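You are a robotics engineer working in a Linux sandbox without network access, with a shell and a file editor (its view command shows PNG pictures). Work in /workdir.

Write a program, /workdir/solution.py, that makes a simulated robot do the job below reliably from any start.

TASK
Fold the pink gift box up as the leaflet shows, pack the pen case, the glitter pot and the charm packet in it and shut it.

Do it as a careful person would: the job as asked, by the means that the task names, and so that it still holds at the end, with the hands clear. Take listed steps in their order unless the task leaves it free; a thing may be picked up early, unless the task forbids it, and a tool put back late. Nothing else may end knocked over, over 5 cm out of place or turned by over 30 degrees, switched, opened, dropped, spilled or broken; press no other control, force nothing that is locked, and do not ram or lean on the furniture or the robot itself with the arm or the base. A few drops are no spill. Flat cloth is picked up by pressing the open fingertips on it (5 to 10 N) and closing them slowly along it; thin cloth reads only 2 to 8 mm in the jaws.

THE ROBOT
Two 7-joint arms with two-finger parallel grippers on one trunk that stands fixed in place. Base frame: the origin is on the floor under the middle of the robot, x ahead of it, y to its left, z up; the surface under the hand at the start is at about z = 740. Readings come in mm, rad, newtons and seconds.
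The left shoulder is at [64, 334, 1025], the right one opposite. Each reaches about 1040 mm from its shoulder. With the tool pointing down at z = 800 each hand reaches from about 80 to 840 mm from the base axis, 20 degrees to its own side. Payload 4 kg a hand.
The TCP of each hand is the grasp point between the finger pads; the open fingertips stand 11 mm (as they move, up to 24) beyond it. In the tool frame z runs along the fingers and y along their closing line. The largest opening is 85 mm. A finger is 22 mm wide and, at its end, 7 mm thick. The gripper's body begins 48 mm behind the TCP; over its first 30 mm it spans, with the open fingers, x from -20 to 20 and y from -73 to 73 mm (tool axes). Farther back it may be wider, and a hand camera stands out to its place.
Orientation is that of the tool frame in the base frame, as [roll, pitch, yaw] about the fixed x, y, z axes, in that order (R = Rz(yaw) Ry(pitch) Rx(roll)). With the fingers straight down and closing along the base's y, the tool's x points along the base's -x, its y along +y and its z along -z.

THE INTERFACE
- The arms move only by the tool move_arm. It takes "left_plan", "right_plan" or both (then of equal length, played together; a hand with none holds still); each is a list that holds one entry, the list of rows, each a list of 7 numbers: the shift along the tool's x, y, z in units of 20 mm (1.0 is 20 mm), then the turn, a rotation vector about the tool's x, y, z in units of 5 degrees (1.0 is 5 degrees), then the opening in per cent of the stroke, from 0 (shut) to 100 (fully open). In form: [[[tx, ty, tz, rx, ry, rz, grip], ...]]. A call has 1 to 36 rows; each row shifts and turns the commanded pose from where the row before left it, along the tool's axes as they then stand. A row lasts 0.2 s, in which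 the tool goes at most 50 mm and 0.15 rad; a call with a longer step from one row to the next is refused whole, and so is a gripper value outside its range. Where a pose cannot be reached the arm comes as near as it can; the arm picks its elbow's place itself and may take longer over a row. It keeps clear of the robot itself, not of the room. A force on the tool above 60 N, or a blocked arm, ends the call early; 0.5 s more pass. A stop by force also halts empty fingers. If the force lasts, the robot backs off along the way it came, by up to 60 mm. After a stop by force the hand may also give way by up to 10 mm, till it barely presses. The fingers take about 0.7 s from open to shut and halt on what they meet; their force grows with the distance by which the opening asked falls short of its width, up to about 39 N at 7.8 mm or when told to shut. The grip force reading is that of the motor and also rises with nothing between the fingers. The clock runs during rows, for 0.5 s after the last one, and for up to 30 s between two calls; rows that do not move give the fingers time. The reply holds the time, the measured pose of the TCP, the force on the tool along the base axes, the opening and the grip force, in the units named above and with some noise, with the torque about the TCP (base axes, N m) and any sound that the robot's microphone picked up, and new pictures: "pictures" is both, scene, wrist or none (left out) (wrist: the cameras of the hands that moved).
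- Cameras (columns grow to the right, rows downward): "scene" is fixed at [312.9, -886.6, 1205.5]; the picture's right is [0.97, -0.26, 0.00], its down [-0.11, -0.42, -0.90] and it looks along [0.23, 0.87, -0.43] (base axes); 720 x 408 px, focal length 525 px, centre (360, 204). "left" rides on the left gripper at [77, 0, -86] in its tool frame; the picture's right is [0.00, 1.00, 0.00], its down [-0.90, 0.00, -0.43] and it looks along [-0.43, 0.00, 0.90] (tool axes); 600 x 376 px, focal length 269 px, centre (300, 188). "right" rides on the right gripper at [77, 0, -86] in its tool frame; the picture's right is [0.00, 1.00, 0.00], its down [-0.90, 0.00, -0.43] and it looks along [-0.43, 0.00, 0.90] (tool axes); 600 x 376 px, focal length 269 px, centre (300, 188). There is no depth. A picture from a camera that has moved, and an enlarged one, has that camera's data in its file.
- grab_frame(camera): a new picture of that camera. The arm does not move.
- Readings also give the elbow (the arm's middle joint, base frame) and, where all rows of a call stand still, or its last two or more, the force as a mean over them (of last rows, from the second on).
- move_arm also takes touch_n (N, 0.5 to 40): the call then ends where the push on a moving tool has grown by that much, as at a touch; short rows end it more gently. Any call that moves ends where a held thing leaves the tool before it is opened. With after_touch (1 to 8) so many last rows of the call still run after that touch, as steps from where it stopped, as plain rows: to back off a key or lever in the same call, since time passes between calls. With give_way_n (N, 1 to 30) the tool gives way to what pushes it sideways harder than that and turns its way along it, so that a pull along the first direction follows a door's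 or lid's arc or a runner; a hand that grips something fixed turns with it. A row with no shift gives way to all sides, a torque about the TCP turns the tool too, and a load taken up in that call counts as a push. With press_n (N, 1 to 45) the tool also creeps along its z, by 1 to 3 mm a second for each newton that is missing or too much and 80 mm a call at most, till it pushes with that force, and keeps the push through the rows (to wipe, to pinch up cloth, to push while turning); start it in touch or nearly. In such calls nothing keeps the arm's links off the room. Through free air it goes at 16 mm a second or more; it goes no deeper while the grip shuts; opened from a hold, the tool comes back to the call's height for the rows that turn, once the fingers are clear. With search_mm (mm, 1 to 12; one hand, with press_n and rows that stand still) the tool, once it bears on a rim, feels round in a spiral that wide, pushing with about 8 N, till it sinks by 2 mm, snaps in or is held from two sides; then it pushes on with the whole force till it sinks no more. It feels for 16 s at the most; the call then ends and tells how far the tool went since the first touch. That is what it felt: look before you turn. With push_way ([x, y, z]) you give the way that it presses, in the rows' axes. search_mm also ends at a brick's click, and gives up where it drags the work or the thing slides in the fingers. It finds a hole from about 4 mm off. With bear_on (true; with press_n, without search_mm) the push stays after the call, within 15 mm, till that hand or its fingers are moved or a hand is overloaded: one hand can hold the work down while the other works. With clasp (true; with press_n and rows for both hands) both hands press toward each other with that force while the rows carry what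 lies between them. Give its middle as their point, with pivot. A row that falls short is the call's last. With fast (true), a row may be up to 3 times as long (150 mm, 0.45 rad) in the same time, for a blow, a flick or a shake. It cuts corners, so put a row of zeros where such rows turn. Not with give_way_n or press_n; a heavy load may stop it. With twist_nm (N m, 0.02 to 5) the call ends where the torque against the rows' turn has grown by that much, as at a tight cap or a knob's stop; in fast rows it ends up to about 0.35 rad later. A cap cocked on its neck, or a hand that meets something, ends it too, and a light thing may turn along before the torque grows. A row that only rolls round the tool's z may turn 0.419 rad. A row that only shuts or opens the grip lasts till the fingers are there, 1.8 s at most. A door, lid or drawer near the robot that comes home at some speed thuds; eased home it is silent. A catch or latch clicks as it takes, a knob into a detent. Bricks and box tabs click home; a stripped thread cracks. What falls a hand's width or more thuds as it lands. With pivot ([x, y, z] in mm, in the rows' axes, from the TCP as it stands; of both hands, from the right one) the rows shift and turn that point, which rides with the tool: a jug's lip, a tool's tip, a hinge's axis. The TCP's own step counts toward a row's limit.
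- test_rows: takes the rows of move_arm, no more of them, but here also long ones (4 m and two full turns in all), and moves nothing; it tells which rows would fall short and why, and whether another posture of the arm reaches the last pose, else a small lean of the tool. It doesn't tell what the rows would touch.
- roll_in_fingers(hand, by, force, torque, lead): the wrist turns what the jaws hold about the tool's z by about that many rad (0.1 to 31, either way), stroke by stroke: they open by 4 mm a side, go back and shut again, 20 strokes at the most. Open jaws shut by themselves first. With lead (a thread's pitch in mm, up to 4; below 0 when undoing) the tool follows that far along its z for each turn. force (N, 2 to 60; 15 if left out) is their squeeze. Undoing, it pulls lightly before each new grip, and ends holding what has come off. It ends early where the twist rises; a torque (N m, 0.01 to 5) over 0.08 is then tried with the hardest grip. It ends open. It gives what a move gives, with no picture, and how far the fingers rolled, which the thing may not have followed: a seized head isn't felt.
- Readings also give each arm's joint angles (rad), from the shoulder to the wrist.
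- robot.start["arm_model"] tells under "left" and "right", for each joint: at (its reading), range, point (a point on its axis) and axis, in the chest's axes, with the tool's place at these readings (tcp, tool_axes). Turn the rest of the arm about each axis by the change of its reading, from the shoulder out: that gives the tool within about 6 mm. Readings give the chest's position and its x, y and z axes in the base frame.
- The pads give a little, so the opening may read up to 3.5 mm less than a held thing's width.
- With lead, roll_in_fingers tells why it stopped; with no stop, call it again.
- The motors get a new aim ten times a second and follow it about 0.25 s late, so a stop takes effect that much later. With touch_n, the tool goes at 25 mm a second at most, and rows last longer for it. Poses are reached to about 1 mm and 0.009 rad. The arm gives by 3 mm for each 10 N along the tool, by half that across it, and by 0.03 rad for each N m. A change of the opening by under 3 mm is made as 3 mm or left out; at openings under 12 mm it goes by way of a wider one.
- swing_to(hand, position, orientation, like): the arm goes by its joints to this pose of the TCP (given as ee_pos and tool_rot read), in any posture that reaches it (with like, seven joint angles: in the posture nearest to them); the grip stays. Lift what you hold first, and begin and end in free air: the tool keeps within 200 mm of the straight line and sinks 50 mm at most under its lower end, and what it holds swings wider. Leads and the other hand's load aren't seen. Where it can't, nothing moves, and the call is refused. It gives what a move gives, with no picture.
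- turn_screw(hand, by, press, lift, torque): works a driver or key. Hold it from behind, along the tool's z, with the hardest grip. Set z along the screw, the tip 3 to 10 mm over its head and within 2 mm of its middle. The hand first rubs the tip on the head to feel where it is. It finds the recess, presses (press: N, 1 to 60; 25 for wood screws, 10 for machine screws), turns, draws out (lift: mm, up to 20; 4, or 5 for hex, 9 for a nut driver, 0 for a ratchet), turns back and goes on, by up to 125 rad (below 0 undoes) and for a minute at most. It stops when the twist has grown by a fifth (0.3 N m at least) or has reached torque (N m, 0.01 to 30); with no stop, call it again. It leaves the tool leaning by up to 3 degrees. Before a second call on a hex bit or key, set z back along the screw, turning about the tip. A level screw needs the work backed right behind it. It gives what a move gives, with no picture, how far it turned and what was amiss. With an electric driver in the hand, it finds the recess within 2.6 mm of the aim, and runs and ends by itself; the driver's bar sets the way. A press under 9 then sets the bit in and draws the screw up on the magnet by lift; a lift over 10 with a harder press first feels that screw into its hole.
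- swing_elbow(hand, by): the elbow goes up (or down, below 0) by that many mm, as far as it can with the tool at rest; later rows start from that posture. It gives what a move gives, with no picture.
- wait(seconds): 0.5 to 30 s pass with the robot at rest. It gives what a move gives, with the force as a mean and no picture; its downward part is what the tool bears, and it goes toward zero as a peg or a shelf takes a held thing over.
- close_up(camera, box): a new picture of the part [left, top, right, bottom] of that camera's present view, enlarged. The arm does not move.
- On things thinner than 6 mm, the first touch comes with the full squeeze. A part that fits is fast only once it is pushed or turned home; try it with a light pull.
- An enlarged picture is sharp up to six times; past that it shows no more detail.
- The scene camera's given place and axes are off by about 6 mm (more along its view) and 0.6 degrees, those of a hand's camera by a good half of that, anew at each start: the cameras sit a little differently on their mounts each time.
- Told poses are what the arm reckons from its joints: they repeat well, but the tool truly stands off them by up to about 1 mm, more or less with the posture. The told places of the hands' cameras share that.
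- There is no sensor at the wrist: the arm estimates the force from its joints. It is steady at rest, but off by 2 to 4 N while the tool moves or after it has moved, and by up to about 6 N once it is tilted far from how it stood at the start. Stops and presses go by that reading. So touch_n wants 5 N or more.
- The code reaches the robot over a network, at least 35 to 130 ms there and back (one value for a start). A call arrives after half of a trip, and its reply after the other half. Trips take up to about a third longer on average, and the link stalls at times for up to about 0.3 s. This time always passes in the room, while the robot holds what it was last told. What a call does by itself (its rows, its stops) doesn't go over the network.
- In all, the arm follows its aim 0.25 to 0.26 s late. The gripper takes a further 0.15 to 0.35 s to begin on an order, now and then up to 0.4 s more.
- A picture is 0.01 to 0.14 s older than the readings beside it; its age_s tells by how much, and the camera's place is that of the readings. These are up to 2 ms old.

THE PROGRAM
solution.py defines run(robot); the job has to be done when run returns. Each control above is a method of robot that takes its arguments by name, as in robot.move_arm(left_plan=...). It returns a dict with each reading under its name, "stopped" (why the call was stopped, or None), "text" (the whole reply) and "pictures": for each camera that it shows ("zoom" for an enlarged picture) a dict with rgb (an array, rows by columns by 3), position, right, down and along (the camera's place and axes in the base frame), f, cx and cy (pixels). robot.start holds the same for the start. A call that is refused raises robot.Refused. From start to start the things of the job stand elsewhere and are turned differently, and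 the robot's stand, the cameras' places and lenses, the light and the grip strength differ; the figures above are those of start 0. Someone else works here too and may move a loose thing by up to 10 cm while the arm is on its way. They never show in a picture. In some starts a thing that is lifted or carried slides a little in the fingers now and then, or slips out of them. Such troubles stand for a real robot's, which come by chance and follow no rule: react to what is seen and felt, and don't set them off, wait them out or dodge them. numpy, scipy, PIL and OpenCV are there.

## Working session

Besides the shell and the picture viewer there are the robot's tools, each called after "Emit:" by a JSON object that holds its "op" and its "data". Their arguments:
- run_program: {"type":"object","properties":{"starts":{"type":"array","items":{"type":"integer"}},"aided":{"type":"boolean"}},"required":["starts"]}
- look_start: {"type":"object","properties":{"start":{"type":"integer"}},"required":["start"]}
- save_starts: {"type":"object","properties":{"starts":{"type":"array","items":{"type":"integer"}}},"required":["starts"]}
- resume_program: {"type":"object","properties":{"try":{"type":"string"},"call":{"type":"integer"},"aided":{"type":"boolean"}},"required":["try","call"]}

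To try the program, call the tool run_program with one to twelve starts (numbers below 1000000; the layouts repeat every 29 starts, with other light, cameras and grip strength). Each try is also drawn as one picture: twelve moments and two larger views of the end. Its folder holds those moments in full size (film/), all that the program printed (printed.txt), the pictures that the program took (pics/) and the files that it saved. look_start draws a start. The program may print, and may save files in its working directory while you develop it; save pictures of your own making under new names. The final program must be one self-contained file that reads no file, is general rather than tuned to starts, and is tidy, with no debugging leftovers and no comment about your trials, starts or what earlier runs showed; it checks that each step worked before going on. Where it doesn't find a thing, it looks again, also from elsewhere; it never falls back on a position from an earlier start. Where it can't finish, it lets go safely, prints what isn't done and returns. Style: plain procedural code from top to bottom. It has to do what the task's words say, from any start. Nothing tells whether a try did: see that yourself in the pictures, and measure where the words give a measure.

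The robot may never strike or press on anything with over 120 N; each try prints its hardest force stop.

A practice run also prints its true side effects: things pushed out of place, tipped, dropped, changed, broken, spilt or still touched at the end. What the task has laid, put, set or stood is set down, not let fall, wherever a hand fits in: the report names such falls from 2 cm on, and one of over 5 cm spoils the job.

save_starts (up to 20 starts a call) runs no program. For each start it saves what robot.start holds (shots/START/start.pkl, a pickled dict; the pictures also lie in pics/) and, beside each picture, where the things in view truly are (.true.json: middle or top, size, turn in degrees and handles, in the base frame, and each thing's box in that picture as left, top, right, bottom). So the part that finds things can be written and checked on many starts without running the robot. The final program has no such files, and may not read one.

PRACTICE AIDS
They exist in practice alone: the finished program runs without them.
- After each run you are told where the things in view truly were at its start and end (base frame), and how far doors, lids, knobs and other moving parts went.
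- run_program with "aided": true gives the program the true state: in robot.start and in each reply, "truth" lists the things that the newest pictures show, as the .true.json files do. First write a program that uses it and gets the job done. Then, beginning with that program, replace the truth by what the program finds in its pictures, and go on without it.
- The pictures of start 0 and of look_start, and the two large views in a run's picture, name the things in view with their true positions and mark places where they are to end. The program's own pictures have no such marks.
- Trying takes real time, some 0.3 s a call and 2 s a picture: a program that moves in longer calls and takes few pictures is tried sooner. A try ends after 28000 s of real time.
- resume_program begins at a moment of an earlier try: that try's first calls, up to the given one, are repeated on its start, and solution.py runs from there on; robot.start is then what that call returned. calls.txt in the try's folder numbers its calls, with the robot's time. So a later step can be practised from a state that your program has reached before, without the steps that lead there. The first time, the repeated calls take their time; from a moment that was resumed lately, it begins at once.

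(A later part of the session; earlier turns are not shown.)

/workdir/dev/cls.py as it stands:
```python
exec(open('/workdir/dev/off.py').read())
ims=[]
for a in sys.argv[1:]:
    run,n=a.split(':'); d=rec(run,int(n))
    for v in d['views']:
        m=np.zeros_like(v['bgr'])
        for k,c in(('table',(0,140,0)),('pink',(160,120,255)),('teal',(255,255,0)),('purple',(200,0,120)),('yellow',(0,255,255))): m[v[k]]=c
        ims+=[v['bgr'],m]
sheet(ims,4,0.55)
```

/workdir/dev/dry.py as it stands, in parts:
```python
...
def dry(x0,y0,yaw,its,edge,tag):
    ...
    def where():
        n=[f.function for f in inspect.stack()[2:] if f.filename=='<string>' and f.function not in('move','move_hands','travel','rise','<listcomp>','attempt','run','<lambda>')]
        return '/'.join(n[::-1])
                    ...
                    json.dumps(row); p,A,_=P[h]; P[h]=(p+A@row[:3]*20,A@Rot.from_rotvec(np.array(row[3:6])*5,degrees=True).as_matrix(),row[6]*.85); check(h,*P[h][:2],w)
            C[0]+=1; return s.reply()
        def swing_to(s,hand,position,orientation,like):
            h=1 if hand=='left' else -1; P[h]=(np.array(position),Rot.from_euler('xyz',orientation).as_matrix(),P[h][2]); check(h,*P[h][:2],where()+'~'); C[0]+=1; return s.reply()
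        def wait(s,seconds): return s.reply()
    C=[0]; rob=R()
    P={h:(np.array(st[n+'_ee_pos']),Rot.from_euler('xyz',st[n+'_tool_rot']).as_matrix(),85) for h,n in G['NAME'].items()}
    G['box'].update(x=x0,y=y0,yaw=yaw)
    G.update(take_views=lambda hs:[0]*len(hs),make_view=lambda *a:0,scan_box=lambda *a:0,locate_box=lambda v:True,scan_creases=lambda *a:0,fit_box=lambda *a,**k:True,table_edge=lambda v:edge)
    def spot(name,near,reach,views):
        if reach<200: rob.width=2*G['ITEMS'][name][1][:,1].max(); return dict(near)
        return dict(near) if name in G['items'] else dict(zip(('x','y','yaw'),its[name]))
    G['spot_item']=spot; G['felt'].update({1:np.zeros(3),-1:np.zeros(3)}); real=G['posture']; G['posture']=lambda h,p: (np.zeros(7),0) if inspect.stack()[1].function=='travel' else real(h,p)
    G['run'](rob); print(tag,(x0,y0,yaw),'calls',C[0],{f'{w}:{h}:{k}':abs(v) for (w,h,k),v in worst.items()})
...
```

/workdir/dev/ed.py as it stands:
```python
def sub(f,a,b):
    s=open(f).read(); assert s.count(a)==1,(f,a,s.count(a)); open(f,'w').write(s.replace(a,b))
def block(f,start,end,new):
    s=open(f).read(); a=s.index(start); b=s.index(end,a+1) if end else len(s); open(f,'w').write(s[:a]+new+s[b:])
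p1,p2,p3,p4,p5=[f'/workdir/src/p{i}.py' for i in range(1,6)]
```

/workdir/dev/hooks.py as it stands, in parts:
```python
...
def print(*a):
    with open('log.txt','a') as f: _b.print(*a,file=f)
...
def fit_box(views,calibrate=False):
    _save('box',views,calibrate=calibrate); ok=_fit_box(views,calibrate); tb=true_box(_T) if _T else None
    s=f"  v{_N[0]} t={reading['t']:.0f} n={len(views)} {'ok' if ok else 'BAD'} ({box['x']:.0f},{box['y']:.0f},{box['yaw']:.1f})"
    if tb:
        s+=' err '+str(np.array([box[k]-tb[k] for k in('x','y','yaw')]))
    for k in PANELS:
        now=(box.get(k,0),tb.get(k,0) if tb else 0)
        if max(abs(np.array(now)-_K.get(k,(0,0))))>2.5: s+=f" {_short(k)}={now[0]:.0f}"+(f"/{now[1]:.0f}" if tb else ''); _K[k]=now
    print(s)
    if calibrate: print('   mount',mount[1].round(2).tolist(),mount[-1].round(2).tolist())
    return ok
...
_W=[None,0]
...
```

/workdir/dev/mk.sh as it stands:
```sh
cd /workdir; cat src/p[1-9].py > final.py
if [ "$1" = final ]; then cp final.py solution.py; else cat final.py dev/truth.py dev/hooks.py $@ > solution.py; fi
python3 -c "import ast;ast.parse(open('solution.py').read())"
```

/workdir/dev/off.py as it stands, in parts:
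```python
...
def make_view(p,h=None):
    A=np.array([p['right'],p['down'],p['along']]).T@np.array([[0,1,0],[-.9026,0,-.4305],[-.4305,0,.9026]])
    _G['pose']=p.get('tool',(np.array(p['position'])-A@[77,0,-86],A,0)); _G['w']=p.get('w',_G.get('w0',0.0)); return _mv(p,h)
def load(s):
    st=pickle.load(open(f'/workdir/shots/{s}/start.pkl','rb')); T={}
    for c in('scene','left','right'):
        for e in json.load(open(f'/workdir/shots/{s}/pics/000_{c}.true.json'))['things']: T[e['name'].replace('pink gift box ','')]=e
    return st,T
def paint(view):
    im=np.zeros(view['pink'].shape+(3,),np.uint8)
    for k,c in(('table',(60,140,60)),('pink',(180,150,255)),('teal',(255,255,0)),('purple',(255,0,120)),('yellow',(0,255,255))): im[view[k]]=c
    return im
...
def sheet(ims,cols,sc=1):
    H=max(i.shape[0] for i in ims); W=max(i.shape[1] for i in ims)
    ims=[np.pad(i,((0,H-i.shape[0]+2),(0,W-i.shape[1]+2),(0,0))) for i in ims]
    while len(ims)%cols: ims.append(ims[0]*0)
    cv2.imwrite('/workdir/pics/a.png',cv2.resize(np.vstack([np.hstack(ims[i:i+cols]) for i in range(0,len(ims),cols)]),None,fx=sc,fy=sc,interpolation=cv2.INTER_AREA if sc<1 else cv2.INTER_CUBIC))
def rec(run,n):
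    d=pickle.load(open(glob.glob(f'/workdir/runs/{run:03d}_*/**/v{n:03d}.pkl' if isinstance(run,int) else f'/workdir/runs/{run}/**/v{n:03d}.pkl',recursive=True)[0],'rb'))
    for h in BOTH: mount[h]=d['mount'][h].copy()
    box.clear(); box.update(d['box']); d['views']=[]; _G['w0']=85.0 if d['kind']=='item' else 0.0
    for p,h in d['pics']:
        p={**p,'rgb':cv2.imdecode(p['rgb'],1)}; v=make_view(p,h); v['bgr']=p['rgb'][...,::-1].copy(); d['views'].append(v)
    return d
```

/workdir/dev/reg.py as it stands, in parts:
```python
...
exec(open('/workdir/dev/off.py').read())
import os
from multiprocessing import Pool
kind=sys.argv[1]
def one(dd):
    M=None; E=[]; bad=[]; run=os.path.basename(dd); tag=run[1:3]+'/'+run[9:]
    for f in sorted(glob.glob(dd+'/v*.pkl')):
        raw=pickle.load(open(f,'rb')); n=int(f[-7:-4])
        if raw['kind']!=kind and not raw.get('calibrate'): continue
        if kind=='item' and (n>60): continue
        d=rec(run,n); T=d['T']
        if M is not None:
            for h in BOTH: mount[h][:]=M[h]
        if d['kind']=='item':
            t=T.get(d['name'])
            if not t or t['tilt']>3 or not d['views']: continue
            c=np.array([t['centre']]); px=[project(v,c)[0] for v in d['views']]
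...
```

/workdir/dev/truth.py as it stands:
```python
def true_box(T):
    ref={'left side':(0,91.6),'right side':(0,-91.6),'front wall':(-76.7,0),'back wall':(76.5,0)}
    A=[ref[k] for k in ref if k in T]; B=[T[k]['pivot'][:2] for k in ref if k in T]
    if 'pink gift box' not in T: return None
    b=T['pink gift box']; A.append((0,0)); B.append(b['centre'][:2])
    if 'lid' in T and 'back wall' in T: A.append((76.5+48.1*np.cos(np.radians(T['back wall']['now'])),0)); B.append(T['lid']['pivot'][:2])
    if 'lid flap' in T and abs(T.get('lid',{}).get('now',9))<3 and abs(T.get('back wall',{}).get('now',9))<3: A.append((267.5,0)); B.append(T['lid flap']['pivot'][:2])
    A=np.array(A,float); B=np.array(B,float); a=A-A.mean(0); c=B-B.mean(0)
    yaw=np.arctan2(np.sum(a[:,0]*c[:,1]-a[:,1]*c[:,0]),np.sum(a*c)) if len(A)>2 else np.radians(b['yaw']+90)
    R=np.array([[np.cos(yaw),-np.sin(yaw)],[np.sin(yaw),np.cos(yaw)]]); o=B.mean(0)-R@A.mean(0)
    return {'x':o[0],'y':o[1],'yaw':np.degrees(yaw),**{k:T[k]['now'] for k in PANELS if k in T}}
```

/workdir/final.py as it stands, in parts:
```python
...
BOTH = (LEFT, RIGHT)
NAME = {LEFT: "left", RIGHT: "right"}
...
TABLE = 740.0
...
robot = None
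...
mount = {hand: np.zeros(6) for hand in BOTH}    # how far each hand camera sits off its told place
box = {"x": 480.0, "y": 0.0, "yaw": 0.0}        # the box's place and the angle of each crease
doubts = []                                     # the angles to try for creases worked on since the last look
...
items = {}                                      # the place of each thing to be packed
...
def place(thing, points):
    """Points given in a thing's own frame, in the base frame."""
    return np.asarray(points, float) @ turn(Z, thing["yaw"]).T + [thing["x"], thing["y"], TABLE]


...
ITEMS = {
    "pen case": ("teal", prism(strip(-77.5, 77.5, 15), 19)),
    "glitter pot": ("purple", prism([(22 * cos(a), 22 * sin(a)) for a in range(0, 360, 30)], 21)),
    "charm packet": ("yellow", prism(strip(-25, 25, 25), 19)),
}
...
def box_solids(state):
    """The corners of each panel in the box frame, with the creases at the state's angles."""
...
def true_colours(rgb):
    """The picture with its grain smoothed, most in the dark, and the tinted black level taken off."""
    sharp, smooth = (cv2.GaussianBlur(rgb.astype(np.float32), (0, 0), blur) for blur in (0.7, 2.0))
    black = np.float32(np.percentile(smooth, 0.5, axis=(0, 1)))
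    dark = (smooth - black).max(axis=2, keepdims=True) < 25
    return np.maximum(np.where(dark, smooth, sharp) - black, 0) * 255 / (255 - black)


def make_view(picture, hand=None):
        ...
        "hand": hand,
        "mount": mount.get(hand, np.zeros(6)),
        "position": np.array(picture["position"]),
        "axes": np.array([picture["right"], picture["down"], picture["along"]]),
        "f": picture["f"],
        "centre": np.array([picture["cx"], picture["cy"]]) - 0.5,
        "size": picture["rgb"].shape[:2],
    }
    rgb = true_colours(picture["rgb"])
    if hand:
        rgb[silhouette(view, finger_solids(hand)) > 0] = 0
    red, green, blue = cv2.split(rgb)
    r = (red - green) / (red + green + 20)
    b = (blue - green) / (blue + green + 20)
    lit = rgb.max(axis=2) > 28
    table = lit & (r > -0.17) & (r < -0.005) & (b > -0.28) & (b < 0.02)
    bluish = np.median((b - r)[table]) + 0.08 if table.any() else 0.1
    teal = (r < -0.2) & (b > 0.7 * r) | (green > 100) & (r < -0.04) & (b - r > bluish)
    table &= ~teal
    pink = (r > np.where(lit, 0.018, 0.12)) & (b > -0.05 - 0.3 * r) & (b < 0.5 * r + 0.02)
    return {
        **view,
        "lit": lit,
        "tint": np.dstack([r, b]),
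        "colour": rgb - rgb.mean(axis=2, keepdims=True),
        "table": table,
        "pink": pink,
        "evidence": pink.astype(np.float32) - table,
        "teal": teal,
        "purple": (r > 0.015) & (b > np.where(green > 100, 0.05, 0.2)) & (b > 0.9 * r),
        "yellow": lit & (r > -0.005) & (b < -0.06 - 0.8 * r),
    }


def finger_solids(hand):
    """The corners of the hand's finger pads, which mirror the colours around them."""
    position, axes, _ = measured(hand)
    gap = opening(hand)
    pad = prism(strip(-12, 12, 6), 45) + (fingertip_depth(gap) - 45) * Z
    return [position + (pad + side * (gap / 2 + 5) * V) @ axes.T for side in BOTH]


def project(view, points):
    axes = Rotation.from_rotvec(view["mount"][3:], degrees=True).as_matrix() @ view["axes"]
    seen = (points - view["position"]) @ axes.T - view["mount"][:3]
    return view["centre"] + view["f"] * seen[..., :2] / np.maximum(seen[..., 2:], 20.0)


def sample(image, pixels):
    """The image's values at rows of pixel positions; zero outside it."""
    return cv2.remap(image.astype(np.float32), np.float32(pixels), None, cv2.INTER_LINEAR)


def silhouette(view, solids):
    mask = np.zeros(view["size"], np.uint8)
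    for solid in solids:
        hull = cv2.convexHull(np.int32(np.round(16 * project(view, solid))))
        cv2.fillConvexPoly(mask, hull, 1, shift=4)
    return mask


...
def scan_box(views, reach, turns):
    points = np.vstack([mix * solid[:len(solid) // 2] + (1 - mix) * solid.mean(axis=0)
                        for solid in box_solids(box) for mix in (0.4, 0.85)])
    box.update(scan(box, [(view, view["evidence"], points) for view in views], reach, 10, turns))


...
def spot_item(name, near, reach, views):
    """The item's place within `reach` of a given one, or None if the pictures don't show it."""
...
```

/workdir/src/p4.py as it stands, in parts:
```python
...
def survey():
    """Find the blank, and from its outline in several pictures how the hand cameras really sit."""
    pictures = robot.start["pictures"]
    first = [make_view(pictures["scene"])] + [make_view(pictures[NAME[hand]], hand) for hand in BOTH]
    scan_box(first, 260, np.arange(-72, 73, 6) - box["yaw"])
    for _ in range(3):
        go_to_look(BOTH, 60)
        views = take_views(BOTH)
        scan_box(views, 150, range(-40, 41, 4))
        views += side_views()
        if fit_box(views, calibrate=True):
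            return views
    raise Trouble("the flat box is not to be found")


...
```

```bash
cd /workdir && python3 - <<'EOF'
exec(open('/workdir/dev/ed.py').read())
sub(p1,'''box = {"x": 480.0''','''warmth = {}                                     # each camera's colour cast, by its hand
box = {"x": 480.0''')
sub(p2,'''    rgb = true_colours(picture["rgb"])
''','''    rgb = true_colours(picture["rgb"]) * np.exp(warmth.get(hand, 0.0) * np.float32([-1, 0, 0.42]))
''')
sub(p2,'''def finger_solids(hand):''','''def colour_cast(view):
    """How much warmer than in plain light the green table looks; below 0 if colder."""
    pixels = project(view, np.array([[(x, y, TABLE) for x in range(340, 660, 8)] for y in range(-450, 351, 8)]))
    redness = sample(view["tint"][..., 0], pixels)[sample(view["lit"], pixels) > 0.9]
    table = 2.15 * float(np.percentile(redness, 20)) if redness.size else -0.17
    return table - min(max(table, -0.21), -0.13)


def finger_solids(hand):''')
sub(p4,'''    pictures = robot.start["pictures"]
    first = [make_view(pictures["scene"])] + [make_view(pictures[NAME[hand]], hand) for hand in BOTH]
    scan_box(first, 260, np.arange(-72, 73, 6) - box["yaw"])
''','''    first = {hand: robot.start["pictures"][NAME.get(hand, "scene")] for hand in (None, *BOTH)}
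    warmth.update({hand: colour_cast(make_view(picture, hand)) for hand, picture in first.items()})
    scan_box([make_view(picture, hand) for hand, picture in first.items()], 260, range(-72, 73, 6))
''')
sub('/workdir/dev/off.py','''def rec(run,n):
''','''import os
_CAST=float(os.environ.get('CAST',0)); _GAIN=float(os.environ.get('GAIN',1)); _NOISE=float(os.environ.get('NOISE',0)); _W={}
def aug(rgb):
    if not(_CAST or _NOISE or _GAIN!=1): return rgb
    return np.uint8(np.clip(rgb*_GAIN*np.exp(_CAST*np.array([1,0,-.42]))+_NOISE*np.random.default_rng(0).normal(size=rgb.shape),0,255))
def first(run):
    out={}
    for h in(None,*BOTH):
        f=f"/workdir/runs/{run}/pics/000_{NAME.get(h,'scene')}"; out[h]={**json.load(open(f+'.json')),'rgb':aug(cv2.imread(f+'.png')[...,::-1].copy())}
    return out
def rec(run,n):
    if run not in _W:
        warmth.clear(); _G['w0']=85.0; _W[run]={h:colour_cast(make_view(p,h)) for h,p in first(run).items()}
    warmth.update(_W[run])
''')
sub('/workdir/dev/off.py',"cv2.imdecode(p['rgb'],1)}; v=","aug(cv2.imdecode(p['rgb'],1))}; v=")
sub('/workdir/dev/dry.py',"make_view=lambda *a:0,","make_view=lambda *a:0,colour_cast=lambda v:0,")
sub('/workdir/dev/hooks.py',"print('   mount',","print('   warmth',np.round(list(warmth.values()),2).tolist(),'mount',")
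EOF
python3 dev/cls.py 057_start72:1; export OMP_NUM_THREADS=1; time python3 dev/reg.py item 054 055 057
```

```text
item 409 mean [-0.5   0.23  0.06] rms [1.11 1.11 0.4 ] p99 [2.64 2.93 1.59] bad 54/11:39g=[-2,7,0] 57/70:24p=[-23,-7,0]
real	2m34.065s
user	4m57.776s
sys	0m1.473s
```

View /workdir/pics/a.png

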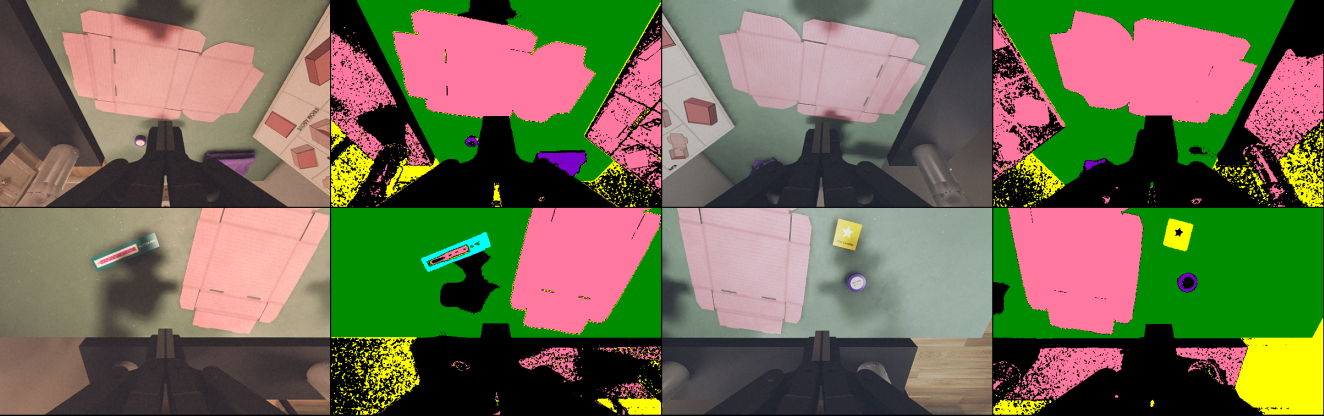

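Emit:
{"op": "save_starts", "data": {"starts": [87,88,89,90,91,92,93,94,95,96,97,98,99,100,101,116,117,118,119,120]}}

```text
shots/87: start.pkl, pics/000_scene.true.json, pics/000_right.true.json, pics/000_left.true.json
shots/88: start.pkl, pics/000_scene.true.json, pics/000_right.true.json, pics/000_left.true.json
shots/89: start.pkl, pics/000_scene.true.json, pics/000_right.true.json, pics/000_left.true.json
shots/90: start.pkl, pics/000_scene.true.json, pics/000_right.true.json, pics/000_left.true.json
shots/91: start.pkl, pics/000_scene.true.json, pics/000_right.true.json, pics/000_left.true.json
shots/92: start.pkl, pics/000_scene.true.json, pics/000_right.true.json, pics/000_left.true.json
shots/93: start.pkl, pics/000_scene.true.json, pics/000_right.true.json, pics/000_left.true.json
shots/94: start.pkl, pics/000_scene.true.json, pics/000_right.true.json, pics/000_left.true.json
shots/95: start.pkl, pics/000_scene.true.json, pics/000_right.true.json, pics/000_left.true.json
shots/96: start.pkl, pics/000_scene.true.json, pics/000_right.true.json, pics/000_left.true.json
shots/97: start.pkl, pics/000_scene.true.json, pics/000_right.true.json, pics/000_left.true.json
shots/98: start.pkl, pics/000_scene.true.json, pics/000_right.true.json, pics/000_left.true.json
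shots/99: start.pkl, pics/000_scene.true.json, pics/000_right.true.json, pics/000_left.true.json
shots/100: start.pkl, pics/000_scene.true.json, pics/000_right.true.json, pics/000_left.true.json
shots/101: start.pkl, pics/000_scene.true.json, pics/000_right.true.json, pics/000_left.true.json
shots/116: start.pkl, pics/000_scene.true.json, pics/000_right.true.json, pics/000_left.true.json
shots/117: start.pkl, pics/000_scene.true.json, pics/000_right.true.json, pics/000_left.true.json
shots/118: start.pkl, pics/000_scene.true.json, pics/000_right.true.json, pics/000_left.true.json
shots/119: start.pkl, pics/000_scene.true.json, pics/000_right.true.json, pics/000_left.true.json
shots/120: start.pkl, pics/000_scene.true.json, pics/000_right.true.json, pics/000_left.true.json
```

```bash
cd /workdir; ls shots | tr '\n' ' '
```

```text
0 1 10 100 101 11 116 117 118 119 12 120 13 14 2 3 4 5 6 7 8 87 88 89 9 90 91 92 93 94 95 96 97 98 99 
```

Emit:
{"op": "save_starts", "data": {"starts": [121,122,123,124,125,126,127,128,129,130,145,146,147,148,149,150,151,152,153,154]}}

```text
shots/121: start.pkl, pics/000_scene.true.json, pics/000_right.true.json, pics/000_left.true.json
shots/122: start.pkl, pics/000_scene.true.json, pics/000_right.true.json, pics/000_left.true.json
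shots/123: start.pkl, pics/000_scene.true.json, pics/000_right.true.json, pics/000_left.true.json
shots/124: start.pkl, pics/000_scene.true.json, pics/000_right.true.json, pics/000_left.true.json
shots/125: start.pkl, pics/000_scene.true.json, pics/000_right.true.json, pics/000_left.true.json
shots/126: start.pkl, pics/000_scene.true.json, pics/000_right.true.json, pics/000_left.true.json
shots/127: start.pkl, pics/000_scene.true.json, pics/000_right.true.json, pics/000_left.true.json
shots/128: start.pkl, pics/000_scene.true.json, pics/000_right.true.json, pics/000_left.true.json
shots/129: start.pkl, pics/000_scene.true.json, pics/000_right.true.json, pics/000_left.true.json
shots/130: start.pkl, pics/000_scene.true.json, pics/000_right.true.json, pics/000_left.true.json
shots/145: start.pkl, pics/000_scene.true.json, pics/000_right.true.json, pics/000_left.true.json
shots/146: start.pkl, pics/000_scene.true.json, pics/000_right.true.json, pics/000_left.true.json
shots/147: start.pkl, pics/000_scene.true.json, pics/000_right.true.json, pics/000_left.true.json
shots/148: start.pkl, pics/000_scene.true.json, pics/000_right.true.json, pics/000_left.true.json
shots/149: start.pkl, pics/000_scene.true.json, pics/000_right.true.json, pics/000_left.true.json
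shots/150: start.pkl, pics/000_scene.true.json, pics/000_right.true.json, pics/000_left.true.json
shots/151: start.pkl, pics/000_scene.true.json, pics/000_right.true.json, pics/000_left.true.json
shots/152: start.pkl, pics/000_scene.true.json, pics/000_right.true.json, pics/000_left.true.json
shots/153: start.pkl, pics/000_scene.true.json, pics/000_right.true.json, pics/000_left.true.json
shots/154: start.pkl, pics/000_scene.true.json, pics/000_right.true.json, pics/000_left.true.json
```

Emit:
{"op": "save_starts", "data": {"starts": [155,156,157,158,159,174,175,176,177,178,179,180,181,182,183,184,185,186,187,188]}}

```text
shots/155: start.pkl, pics/000_scene.true.json, pics/000_right.true.json, pics/000_left.true.json
shots/156: start.pkl, pics/000_scene.true.json, pics/000_right.true.json, pics/000_left.true.json
shots/157: start.pkl, pics/000_scene.true.json, pics/000_right.true.json, pics/000_left.true.json
shots/158: start.pkl, pics/000_scene.true.json, pics/000_right.true.json, pics/000_left.true.json
shots/159: start.pkl, pics/000_scene.true.json, pics/000_right.true.json, pics/000_left.true.json
shots/174: start.pkl, pics/000_scene.true.json, pics/000_right.true.json, pics/000_left.true.json
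shots/175: start.pkl, pics/000_scene.true.json, pics/000_right.true.json, pics/000_left.true.json
shots/176: start.pkl, pics/000_scene.true.json, pics/000_right.true.json, pics/000_left.true.json
shots/177: start.pkl, pics/000_scene.true.json, pics/000_right.true.json, pics/000_left.true.json
shots/178: start.pkl, pics/000_scene.true.json, pics/000_right.true.json, pics/000_left.true.json
shots/179: start.pkl, pics/000_scene.true.json, pics/000_right.true.json, pics/000_left.true.json
shots/180: start.pkl, pics/000_scene.true.json, pics/000_right.true.json, pics/000_left.true.json
shots/181: start.pkl, pics/000_scene.true.json, pics/000_right.true.json, pics/000_left.true.json
shots/182: start.pkl, pics/000_scene.true.json, pics/000_right.true.json, pics/000_left.true.json
shots/183: start.pkl, pics/000_scene.true.json, pics/000_right.true.json, pics/000_left.true.json
shots/184: start.pkl, pics/000_scene.true.json, pics/000_right.true.json, pics/000_left.true.json
shots/185: start.pkl, pics/000_scene.true.json, pics/000_right.true.json, pics/000_left.true.json
shots/186: start.pkl, pics/000_scene.true.json, pics/000_right.true.json, pics/000_left.true.json
shots/187: start.pkl, pics/000_scene.true.json, pics/000_right.true.json, pics/000_left.true.json
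shots/188: start.pkl, pics/000_scene.true.json, pics/000_right.true.json, pics/000_left.true.json
```

```bash
cd /workdir && cat > dev/st.py <<'EOF'
# colour classes, first scan and item spotting on saved starts
exec(open('/workdir/dev/off.py').read())
from multiprocessing import Pool
def one(s):
    st,T=load(s); tb=true_box(T); _G['w0']=85.0; warmth.clear(); box.clear(); box.update(x=480.,y=0.,yaw=0.)
    P={h:st['pictures'][NAME.get(h,'scene')] for h in(None,*BOTH)}
    warmth.update({h:colour_cast(make_view(p,h)) for h,p in P.items()}); Vs={h:make_view(p,h) for h,p in P.items()}
    scan_box(list(Vs.values()),260,range(-72,73,6)); e=np.array([box[k]-tb[k] for k in('x','y','yaw')]); box.update({k:tb[k] for k in('x','y','yaw')})
    msg=[]; Q=[]
    if np.hypot(*e[:2])>40 or abs(e[2])>10: msg.append(f'SCAN {e}')
    for h in BOTH:
        v=Vs[h]; rgb=true_colours(P[h]['rgb']); lit=rgb.max(axis=2)>45
        sil=silhouette(v,[place(box,q) for q in box_solids(box)]); ins=(cv2.erode(sil,np.ones((15,15)))>0)&lit; ins[215:]=0
        tab=silhouette(v,[np.array([(x,y,TABLE) for x in(360,640) for y in(-470,400)])]); out=(tab>0)&(cv2.dilate(sil,np.ones((15,15)))==0)&lit; out[215:]=0
        pf=v['pink'][ins].mean() if ins.sum()>500 else 1; tf=v['table'][out].mean() if out.sum()>500 else 1
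        Q.append((warmth[h],pf,tf,np.median(rgb[out][:,1])))
        if pf<.93 or tf<.8 or abs(warmth[h])>.12: msg.append(f'{NAME[h]} w={warmth[h]:.2f} pink={pf:.2f} table={tf:.2f} G={Q[-1][3]:.0f}')
        for n in ITEMS:
            t=T.get(n)
            if not t: continue
            ts={'x':t['centre'][0],'y':t['centre'][1],'yaw':t['yaw']+90*(n[0]=='p')}; px=project(v,place(ts,ITEMS[n][1]))
            if px.min()>12 and px[:,0].max()<588 and px[:,1].max()<205:
                r=spot_item(n,{**ts,'yaw':0.},500,[v])
                if not r or np.hypot(r['x']-ts['x'],r['y']-ts['y'])>12: msg.append(f'{NAME[h]} {n} '+('NONE' if not r else 'OFF'))
                else: Q.append(None)
    return s,msg,Q
S=[int(a) for a in sys.argv[1:]] or sorted(int(d.split('/')[-1]) for d in glob.glob('/workdir/shots/*'))
with Pool(2) as p: R=p.map(one,S,1)
for s,m,_ in R:
    if m: print(s,'; '.join(m))
Q=np.array([q for r in R for q in r[2] if q]); np.set_printoptions(precision=2); print('items ok',sum(q is None for r in R for q in r[2]),'pct',np.percentile(Q,[0,5,50,95,100],axis=0).T)
EOF
OMP_NUM_THREADS=1 python3 dev/st.py
```

```text
100 SCAN [-22.8  29.2 -10.7]
117 right w=0.03 pink=0.81 table=0.98 G=208; right charm packet NONE
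123 right charm packet NONE
157 left w=-0.13 pink=1.00 table=0.93 G=152
174 right w=-0.00 pink=0.86 table=0.94 G=166; right charm packet NONE
items ok 149 pct [[ -0.13  -0.06   0.     0.03   0.08]
 [  0.81   0.99   1.     1.     1.  ]
 [  0.84   0.88   0.94   0.98   1.  ]
 [ 75.78  87.16 142.   192.79 207.78]]
```

```bash
cd /workdir && cat > dev/st2.py <<'EOF'
exec(open('/workdir/dev/off.py').read())
ims=[]
for a in sys.argv[1:]:
    s,c=a.split(':'); h={'l':1,'r':-1}[c]; st,T=load(int(s)); _G['w0']=85.0; warmth.clear(); p=st['pictures'][NAME[h]]
    warmth[h]=colour_cast(make_view(p,h)); v=make_view(p,h); ims+=[p['rgb'][:260,:,::-1],paint(v)[:260]]
    t=T['charm packet']; px=project(v,np.array([t['centre']])+[[17,17,9],[-17,17,9],[17,-17,9],[-17,-17,9]]*np.array([.8,.8,1]))
    print(a,sample(p['rgb'],px[None])[0].round().tolist(),(100*sample(v['tint'],px[None])[0]).round().tolist())
sheet(ims,4,0.55)
EOF
python3 dev/st2.py 117:r 123:r 174:r 157:l
```

```text
117:r [[255.0, 255.0, 231.0], [243.0, 233.0, 159.0], [255.0, 255.0, 219.0], [255.0, 255.0, 206.0]] [[-1.0, -6.0], [1.0, -23.0], [-1.0, -9.0], [-1.0, -13.0]]
123:r [[255.0, 246.0, 179.0], [254.0, 246.0, 212.0], [255.0, 243.0, 176.0], [230.0, 211.0, 124.0]] [[-1.0, -19.0], [-1.0, -9.0], [-0.0, -19.0], [2.0, -32.0]]
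174:r [[229.0, 230.0, 179.0], [228.0, 232.0, 234.0], [229.0, 229.0, 162.0], [233.0, 236.0, 224.0]] [[-0.0, -17.0], [-1.0, 0.0], [0.0, -23.0], [-1.0, -4.0]]
157:l [[0.0, 0.0, 0.0], [0.0, 0.0, 0.0], [0.0, 0.0, 0.0], [0.0, 0.0, 0.0]] [[0.0, 0.0], [0.0, 0.0], [0.0, 0.0], [0.0, 0.0]]
```

View /workdir/pics/a.png

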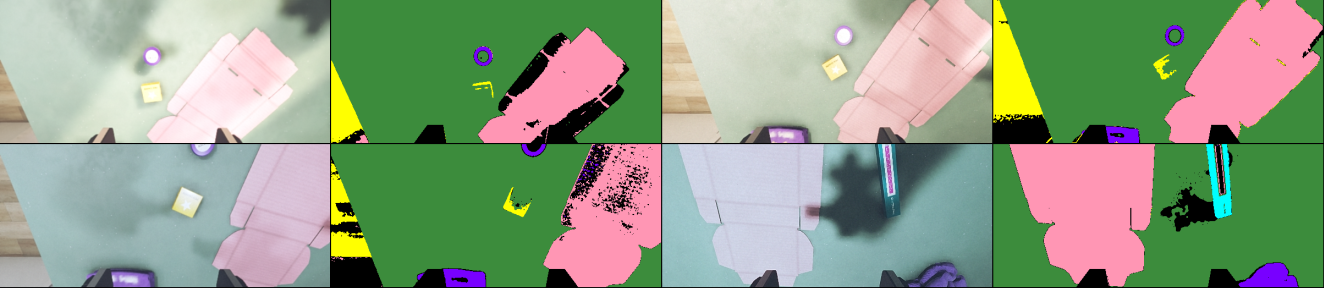

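```bash
cd /workdir && cat > dev/st3.py <<'EOF'
exec(open('/workdir/dev/off.py').read())
import matplotlib; matplotlib.use('Agg')
EOF
cat > dev/st3.py <<'EOF'
exec(open('/workdir/dev/off.py').read())
im=np.full((560,1260,3),255,np.uint8); rng=np.random.default_rng(0); rows=[]
def dot(k,t,c):
    for r,b in t: 
        x,y=int(k*420+210+r*900),int(150-b*900)
        if k*420<=x<k*420+420: cv2.circle(im,(x,y),1,c,-1)
for k in range(3):
    for g in np.arange(-.2,.21,.05): cv2.line(im,(int(k*420+210+g*900),0),(int(k*420+210+g*900),560),(120,)*3 if abs(g)<.01 else (225,)*3)
    for g in np.arange(-.45,.16,.05): cv2.line(im,(k*420,int(150-g*900)),(k*420+410,int(150-g*900)),(120,)*3 if abs(g)<.01 else (225,)*3)
for s in sorted(int(d.split('/')[-1]) for d in glob.glob('/workdir/shots/*')):
    st,T=load(s); tb=true_box(T); _G['w0']=85.0; warmth.clear(); box.clear(); box.update({k:tb[k] for k in('x','y','yaw')})
    for h in BOTH:
        p=st['pictures'][NAME[h]]; warmth[h]=colour_cast(make_view(p,h)); v=make_view(p,h); rgb=true_colours(p['rgb']); G=rgb[...,1]
        sil=silhouette(v,[place(box,q) for q in box_solids(box)]); ins=(cv2.erode(sil,np.ones((15,15)))>0); ins[215:]=0
        its={n:silhouette(v,[place({'x':T[n]['centre'][0],'y':T[n]['centre'][1],'yaw':T[n]['yaw']+90*(n[0]=='p')},ITEMS[n][1])]) for n in ITEMS if n in T}
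        tab=silhouette(v,[np.array([(x,y,TABLE) for x in(360,640) for y in(-450,400)])]); out=(tab>0)&(cv2.dilate(sil+sum(its.values()),np.ones((21,21)))==0); out[215:]=0
        yel=cv2.erode(its.get('charm packet',sil*0),np.ones((9,9)))>0; yel[215:]=0
        for k,(lo,hi) in enumerate(((45,130),(130,205),(205,256))):
            for m,c in((out,(0,150,0)),(ins,(200,0,255)),(yel,(0,170,230))):
                t=v['tint'][m&(G>lo)&(G<=hi)]
                if len(t)>40: dot(k,t[rng.integers(len(t),size=12)],c)
        if ins.sum()>500 and out.sum()>500: rows.append([s*h,*(100*np.median(v['tint'][out],0)),*(100*np.median(v['tint'][ins],0))])
cv2.imwrite('/workdir/pics/a.png',im); rows=np.array(rows); o=np.argsort(rows[:,4]-.5*rows[:,3]); print(rows[o[-6:]],rows[np.argsort(rows[:,4]+.3*rows[:,3])[:4]],sep='\n')
EOF
OMP_NUM_THREADS=1 python3 dev/st3.py
```

```text
[[ -90.    -7.9   -4.6    8.9    4.1]
 [-146.    -7.8   -1.7    7.6    3.6]
 [   4.    -8.6   -4.6    4.7    2.2]
 [-124.    -5.7   -1.1    4.6    2.5]
 [-130.    -8.1   -2.5    7.3    3.9]
 [-174.    -9.5   -1.7    8.     5.6]]
[[  5.   -9.2 -11.1   8.9  -2.4]
 [ 88.   -8.1 -17.7  14.5  -2.9]
 [147.   -9.1 -14.1  10.8  -1.8]
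 [123.   -6.1 -14.4   8.1  -0.8]]
```

View /workdir/pics/a.png

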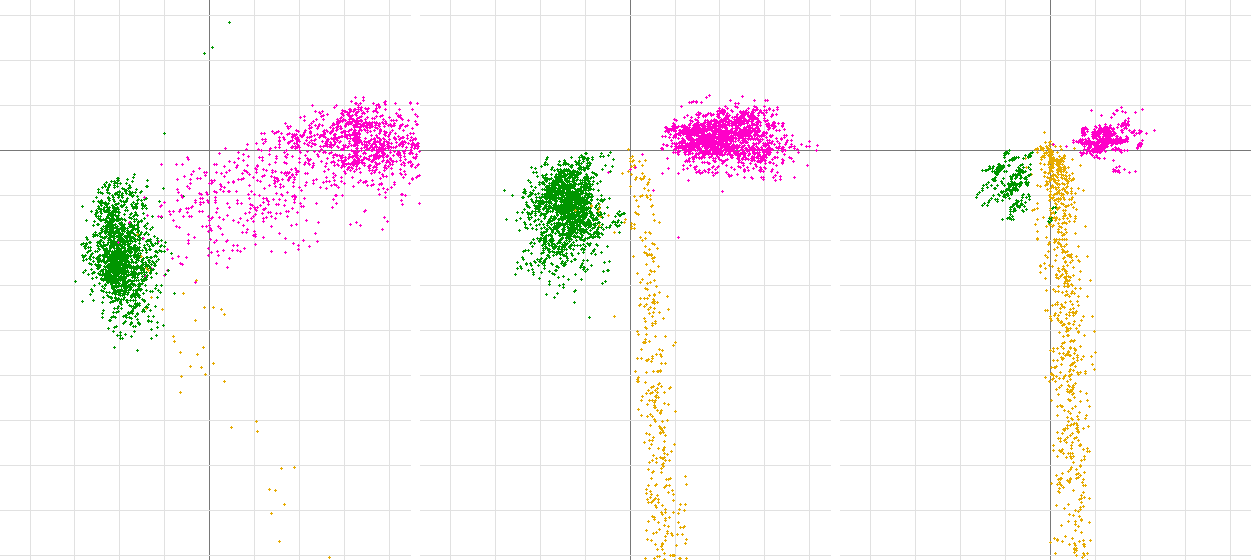

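```bash
cd /workdir && python3 - <<'EOF'
exec(open('/workdir/dev/ed.py').read())
sub(p2,'''    table = lit & (r > -0.17) & (r < -0.005) & (b > -0.28) & (b < 0.02)
''','''    neutral = np.where(green > 195, -0.018, -0.005)
    table = lit & (r > -0.17) & (r < neutral) & (b > -0.28) & (b < 0.02)
''')
sub(p2,'(b < 0.5 * r + 0.02)','(b < 0.6 * r + 0.023)')
sub(p2,'lit & (r > -0.005) & (b < -0.06 - 0.8 * r)','lit & (r > neutral) & (b < -0.06 - 0.8 * np.abs(r))')
EOF
export OMP_NUM_THREADS=1; python3 dev/st.py; python3 dev/reg.py item 054 055 057; python3 - <<'EOF'
exec(open('/workdir/dev/off.py').read())
R=[]
for s in sorted(int(d.split('/')[-1]) for d in glob.glob('/workdir/shots/*')):
    if s<80: continue
    st,T=load(s); _G['w0']=85.
    for h in BOTH:
        p=st['pictures'][NAME[h]]; warmth.clear(); warmth[h]=colour_cast(make_view(p,h)); v=make_view(p,h); m=cv2.erode(np.uint8(v['table']),np.ones((9,9)))>0; g=p['rgb'][...,1].astype(np.float32)
        R.append((s*h,np.median(g[m]),np.std((g-cv2.GaussianBlur(g,(0,0),1.5))[m])/np.median(g[m])*100,np.percentile(g,.5),100*warmth[h],np.percentile(np.abs(cv2.Sobel(g,5,1,0)),99.7)/np.median(g[m])))
R=np.array(R)
for k,n in enumerate(('G','noise','black','warm','sharp'),1): o=np.argsort(R[:,k]); print(n,[(int(R[i,0]),round(R[i,k],1)) for i in(*o[:3],*o[-3:])].__str__().replace('np.float64',''))
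EOF
```

```text
100 SCAN [-22.8  29.2 -10.7]
117 right w=0.03 pink=0.81 table=0.94 G=208
154 right charm packet NONE
157 left w=-0.13 pink=1.00 table=0.92 G=152
items ok 151 pct [[ -0.13  -0.06   0.     0.03   0.08]
 [  0.81   0.99   1.     1.     1.  ]
 [  0.82   0.87   0.94   0.98   1.  ]
 [ 75.78  87.16 142.   192.79 207.78]]
item 409 mean [-0.49  0.23  0.06] rms [1.11 1.11 0.4 ] p99 [2.64 2.9  1.55] bad 54/11:39g=[-3,14,0] 57/70:24p=[-23,-7,0]
G [(174, (94.0)), (91, (97.0)), (147, (103.0)), (-123, (208.0)), (-117, (211.0)), (-188, (215.0))]
noise [(-117, (0.4)), (-122, (0.5)), (-97, (0.5)), (147, (2.2)), (91, (2.2)), (90, (2.2))]
black [(91, (22.0)), (174, (26.0)), (182, (29.0)), (-188, (47.0)), (99, (49.0)), (-99, (49.0))]
warm [(157, (-12.8)), (147, (-8.4)), (-181, (-8.3)), (-128, (4.6)), (123, (5.6)), (-123, (5.7))]
sharp [(-122, (1.4)), (-120, (1.5)), (-183, (1.5)), (96, (3.7)), (90, (3.7)), (119, (3.8))]
```

```bash
cd /workdir && python3 dev/st2.py 154:r 117:r 188:r 123:r
```

```text
154:r [[254.0, 226.0, 82.0], [255.0, 230.0, 93.0], [254.0, 240.0, 165.0], [236.0, 197.0, 85.0]] [[6.0, -64.0], [5.0, -58.0], [2.0, -23.0], [9.0, -52.0]]
117:r [[255.0, 255.0, 231.0], [243.0, 233.0, 159.0], [255.0, 255.0, 219.0], [255.0, 255.0, 206.0]] [[-1.0, -6.0], [1.0, -23.0], [-1.0, -9.0], [-1.0, -13.0]]
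188:r [[254.0, 255.0, 118.0], [237.0, 230.0, 86.0], [255.0, 255.0, 107.0], [255.0, 250.0, 85.0]] [[-0.0, -51.0], [2.0, -71.0], [0.0, -58.0], [1.0, -71.0]]
123:r [[255.0, 246.0, 179.0], [254.0, 246.0, 212.0], [255.0, 243.0, 176.0], [230.0, 211.0, 124.0]] [[-1.0, -19.0], [-1.0, -9.0], [-0.0, -19.0], [2.0, -32.0]]
```

View /workdir/pics/a.png

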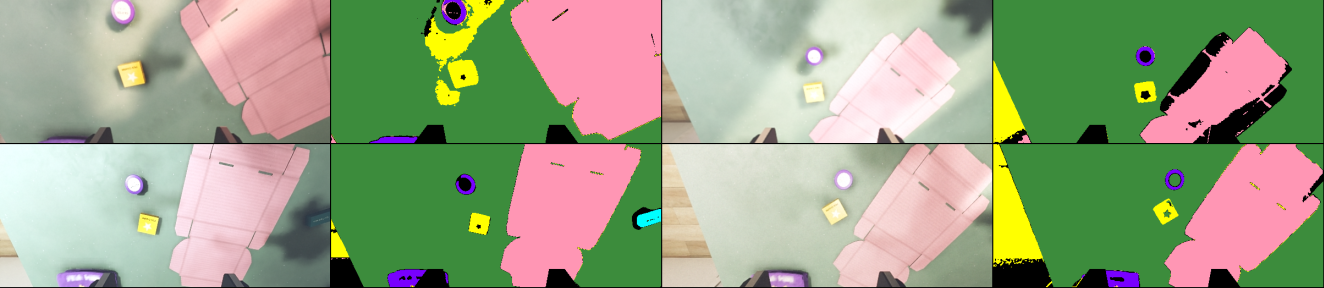

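```bash
cd /workdir && cat > dev/st4.py <<'EOF'
exec(open('/workdir/dev/off.py').read())
rows=[]; Y=[]
for s in sorted(int(d.split('/')[-1]) for d in glob.glob('/workdir/shots/*')):
    st,T=load(s); tb=true_box(T); _G['w0']=85.0; warmth.clear(); box.clear(); box.update({k:tb[k] for k in('x','y','yaw')})
    for h in BOTH:
        p=st['pictures'][NAME[h]]; warmth[h]=colour_cast(make_view(p,h)); v=make_view(p,h); rgb=true_colours(p['rgb']); G=rgb[...,1]
        sil=silhouette(v,[place(box,q) for q in box_solids(box)])
        its={n:silhouette(v,[place({'x':T[n]['centre'][0],'y':T[n]['centre'][1],'yaw':T[n]['yaw']+90*(n[0]=='p')},ITEMS[n][1])]) for n in ITEMS if n in T}
        tab=silhouette(v,[np.array([(x,y,TABLE) for x in(360,640) for y in(-450,400)])]); out=(tab>0)&(cv2.dilate(sil+sum(its.values()),np.ones((25,25)))==0)&(G>60); out[215:]=0
        t=np.c_[100*v['tint'][out],G[out]]
        if len(t)>3000: rows.append([s*h,*np.median(t[np.argsort(t[:,0])[-600:]],0),np.percentile(t[:,2],99.5)])
        yel=cv2.erode(its.get('charm packet',sil*0),np.ones((9,9)))>0; yel[215:]=0
        if yel.sum()>200: t=np.c_[100*v['tint'][yel],G[yel]]; Y.append([s*h,*np.median(t,0),np.percentile(t[:,1],20)])
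rows=np.array(rows); Y=np.array(Y); print(rows[np.argsort(rows[:,1])[-9:]].tolist().__repr__()[:0]); print(rows[np.argsort(rows[:,1])[-9:]]); print(Y[np.argsort(Y[:,2])[-10:]])
EOF
OMP_NUM_THREADS=1 python3 dev/st4.py
```

```text
[[ -14.    -2.1   -7.   176.6  179.6]
 [-120.    -2.    -1.8  188.8  190.2]
 [-158.    -1.9   -0.9  200.7  204.5]
 [ 120.    -1.9   -1.9  211.6  216.7]
 [  -9.    -1.7   -0.2  181.5  188.7]
 [ 123.    -1.7   -3.5  196.7  198. ]
 [   0.    -1.1   -7.9  171.7  175.2]
 [-184.    -0.6   -6.4  170.6  174.9]
 [-154.     0.5   -7.   209.1  210.4]]
[[-156.     1.8   -4.8  212.    -9.6]
 [-158.     0.4   -4.1  215.4  -16.5]
 [-174.    -0.6   -4.   230.9  -16.9]
 [  -7.     1.    -2.5  248.4   -7.2]
 [ -12.     0.7   -2.5  218.3   -9.4]
 [-148.     0.2   -2.5  253.7   -5.8]
 [-177.     0.9   -1.5  225.    -2.3]
 [  -5.     0.3   -1.4  202.2   -4.4]
 [ -94.     0.    -1.4  254.5   -5.3]
 [ -11.     0.    -0.4  254.7   -3.1]]
```

```bash
cd /workdir && python3 - <<'EOF'
exec(open('/workdir/dev/ed.py').read())
sub(p2,'''    neutral = np.where(green > 195, -0.018, -0.005)
    table = lit & (r > -0.17) & (r < neutral) & (b > -0.28) & (b < 0.02)
''','''    glare, sunlit = green > 222, (green > 130) & (b > -0.11) & (b < -0.05)
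    reddest = np.select([glare, sunlit], [-0.018, 0.01], -0.005)
    table = lit & (r > -0.17) & (r < reddest) & (b > -0.28) & (b < 0.02)
''')
sub(p2,'(r > neutral)','(r > reddest)')
EOF
export OMP_NUM_THREADS=1; python3 dev/st.py; python3 dev/reg.py item 054 055 057;  python3 dev/reg.py box 055 057
```

```text
100 SCAN [-22.8  29.2 -10.7]
117 right w=0.03 pink=0.81 table=0.94 G=208
157 left w=-0.13 pink=1.00 table=0.92 G=152
items ok 152 pct [[ -0.13  -0.06   0.     0.03   0.08]
 [  0.81   0.99   1.     1.     1.  ]
 [  0.84   0.88   0.94   0.98   1.  ]
 [ 75.78  87.16 142.   192.79 207.78]]
item 409 mean [-0.49  0.23  0.06] rms [1.11 1.11 0.4 ] p99 [2.64 2.92 1.56] bad 54/11:39g=[-3,14,0] 57/70:24p=[-23,-7,0]
box 595 mean [ 0.85 -0.16 -0.06] rms [1.45 0.77 0.54] p99 [3.63 1.96 1.91] bad 
```

```bash
cd /workdir && rm -rf src_058; cp -r src src_058; bash dev/mk.sh; OMP_NUM_THREADS=1 python3 dev/dry.py 9
```

```text
9 (450.0, 100.0, 36.0) calls 384 {'fold_front/roll_inner_wall:-1:gap': 14, 'shut_lid:-1:gap': 17, 'shut_lid:1:gap': 16}
```

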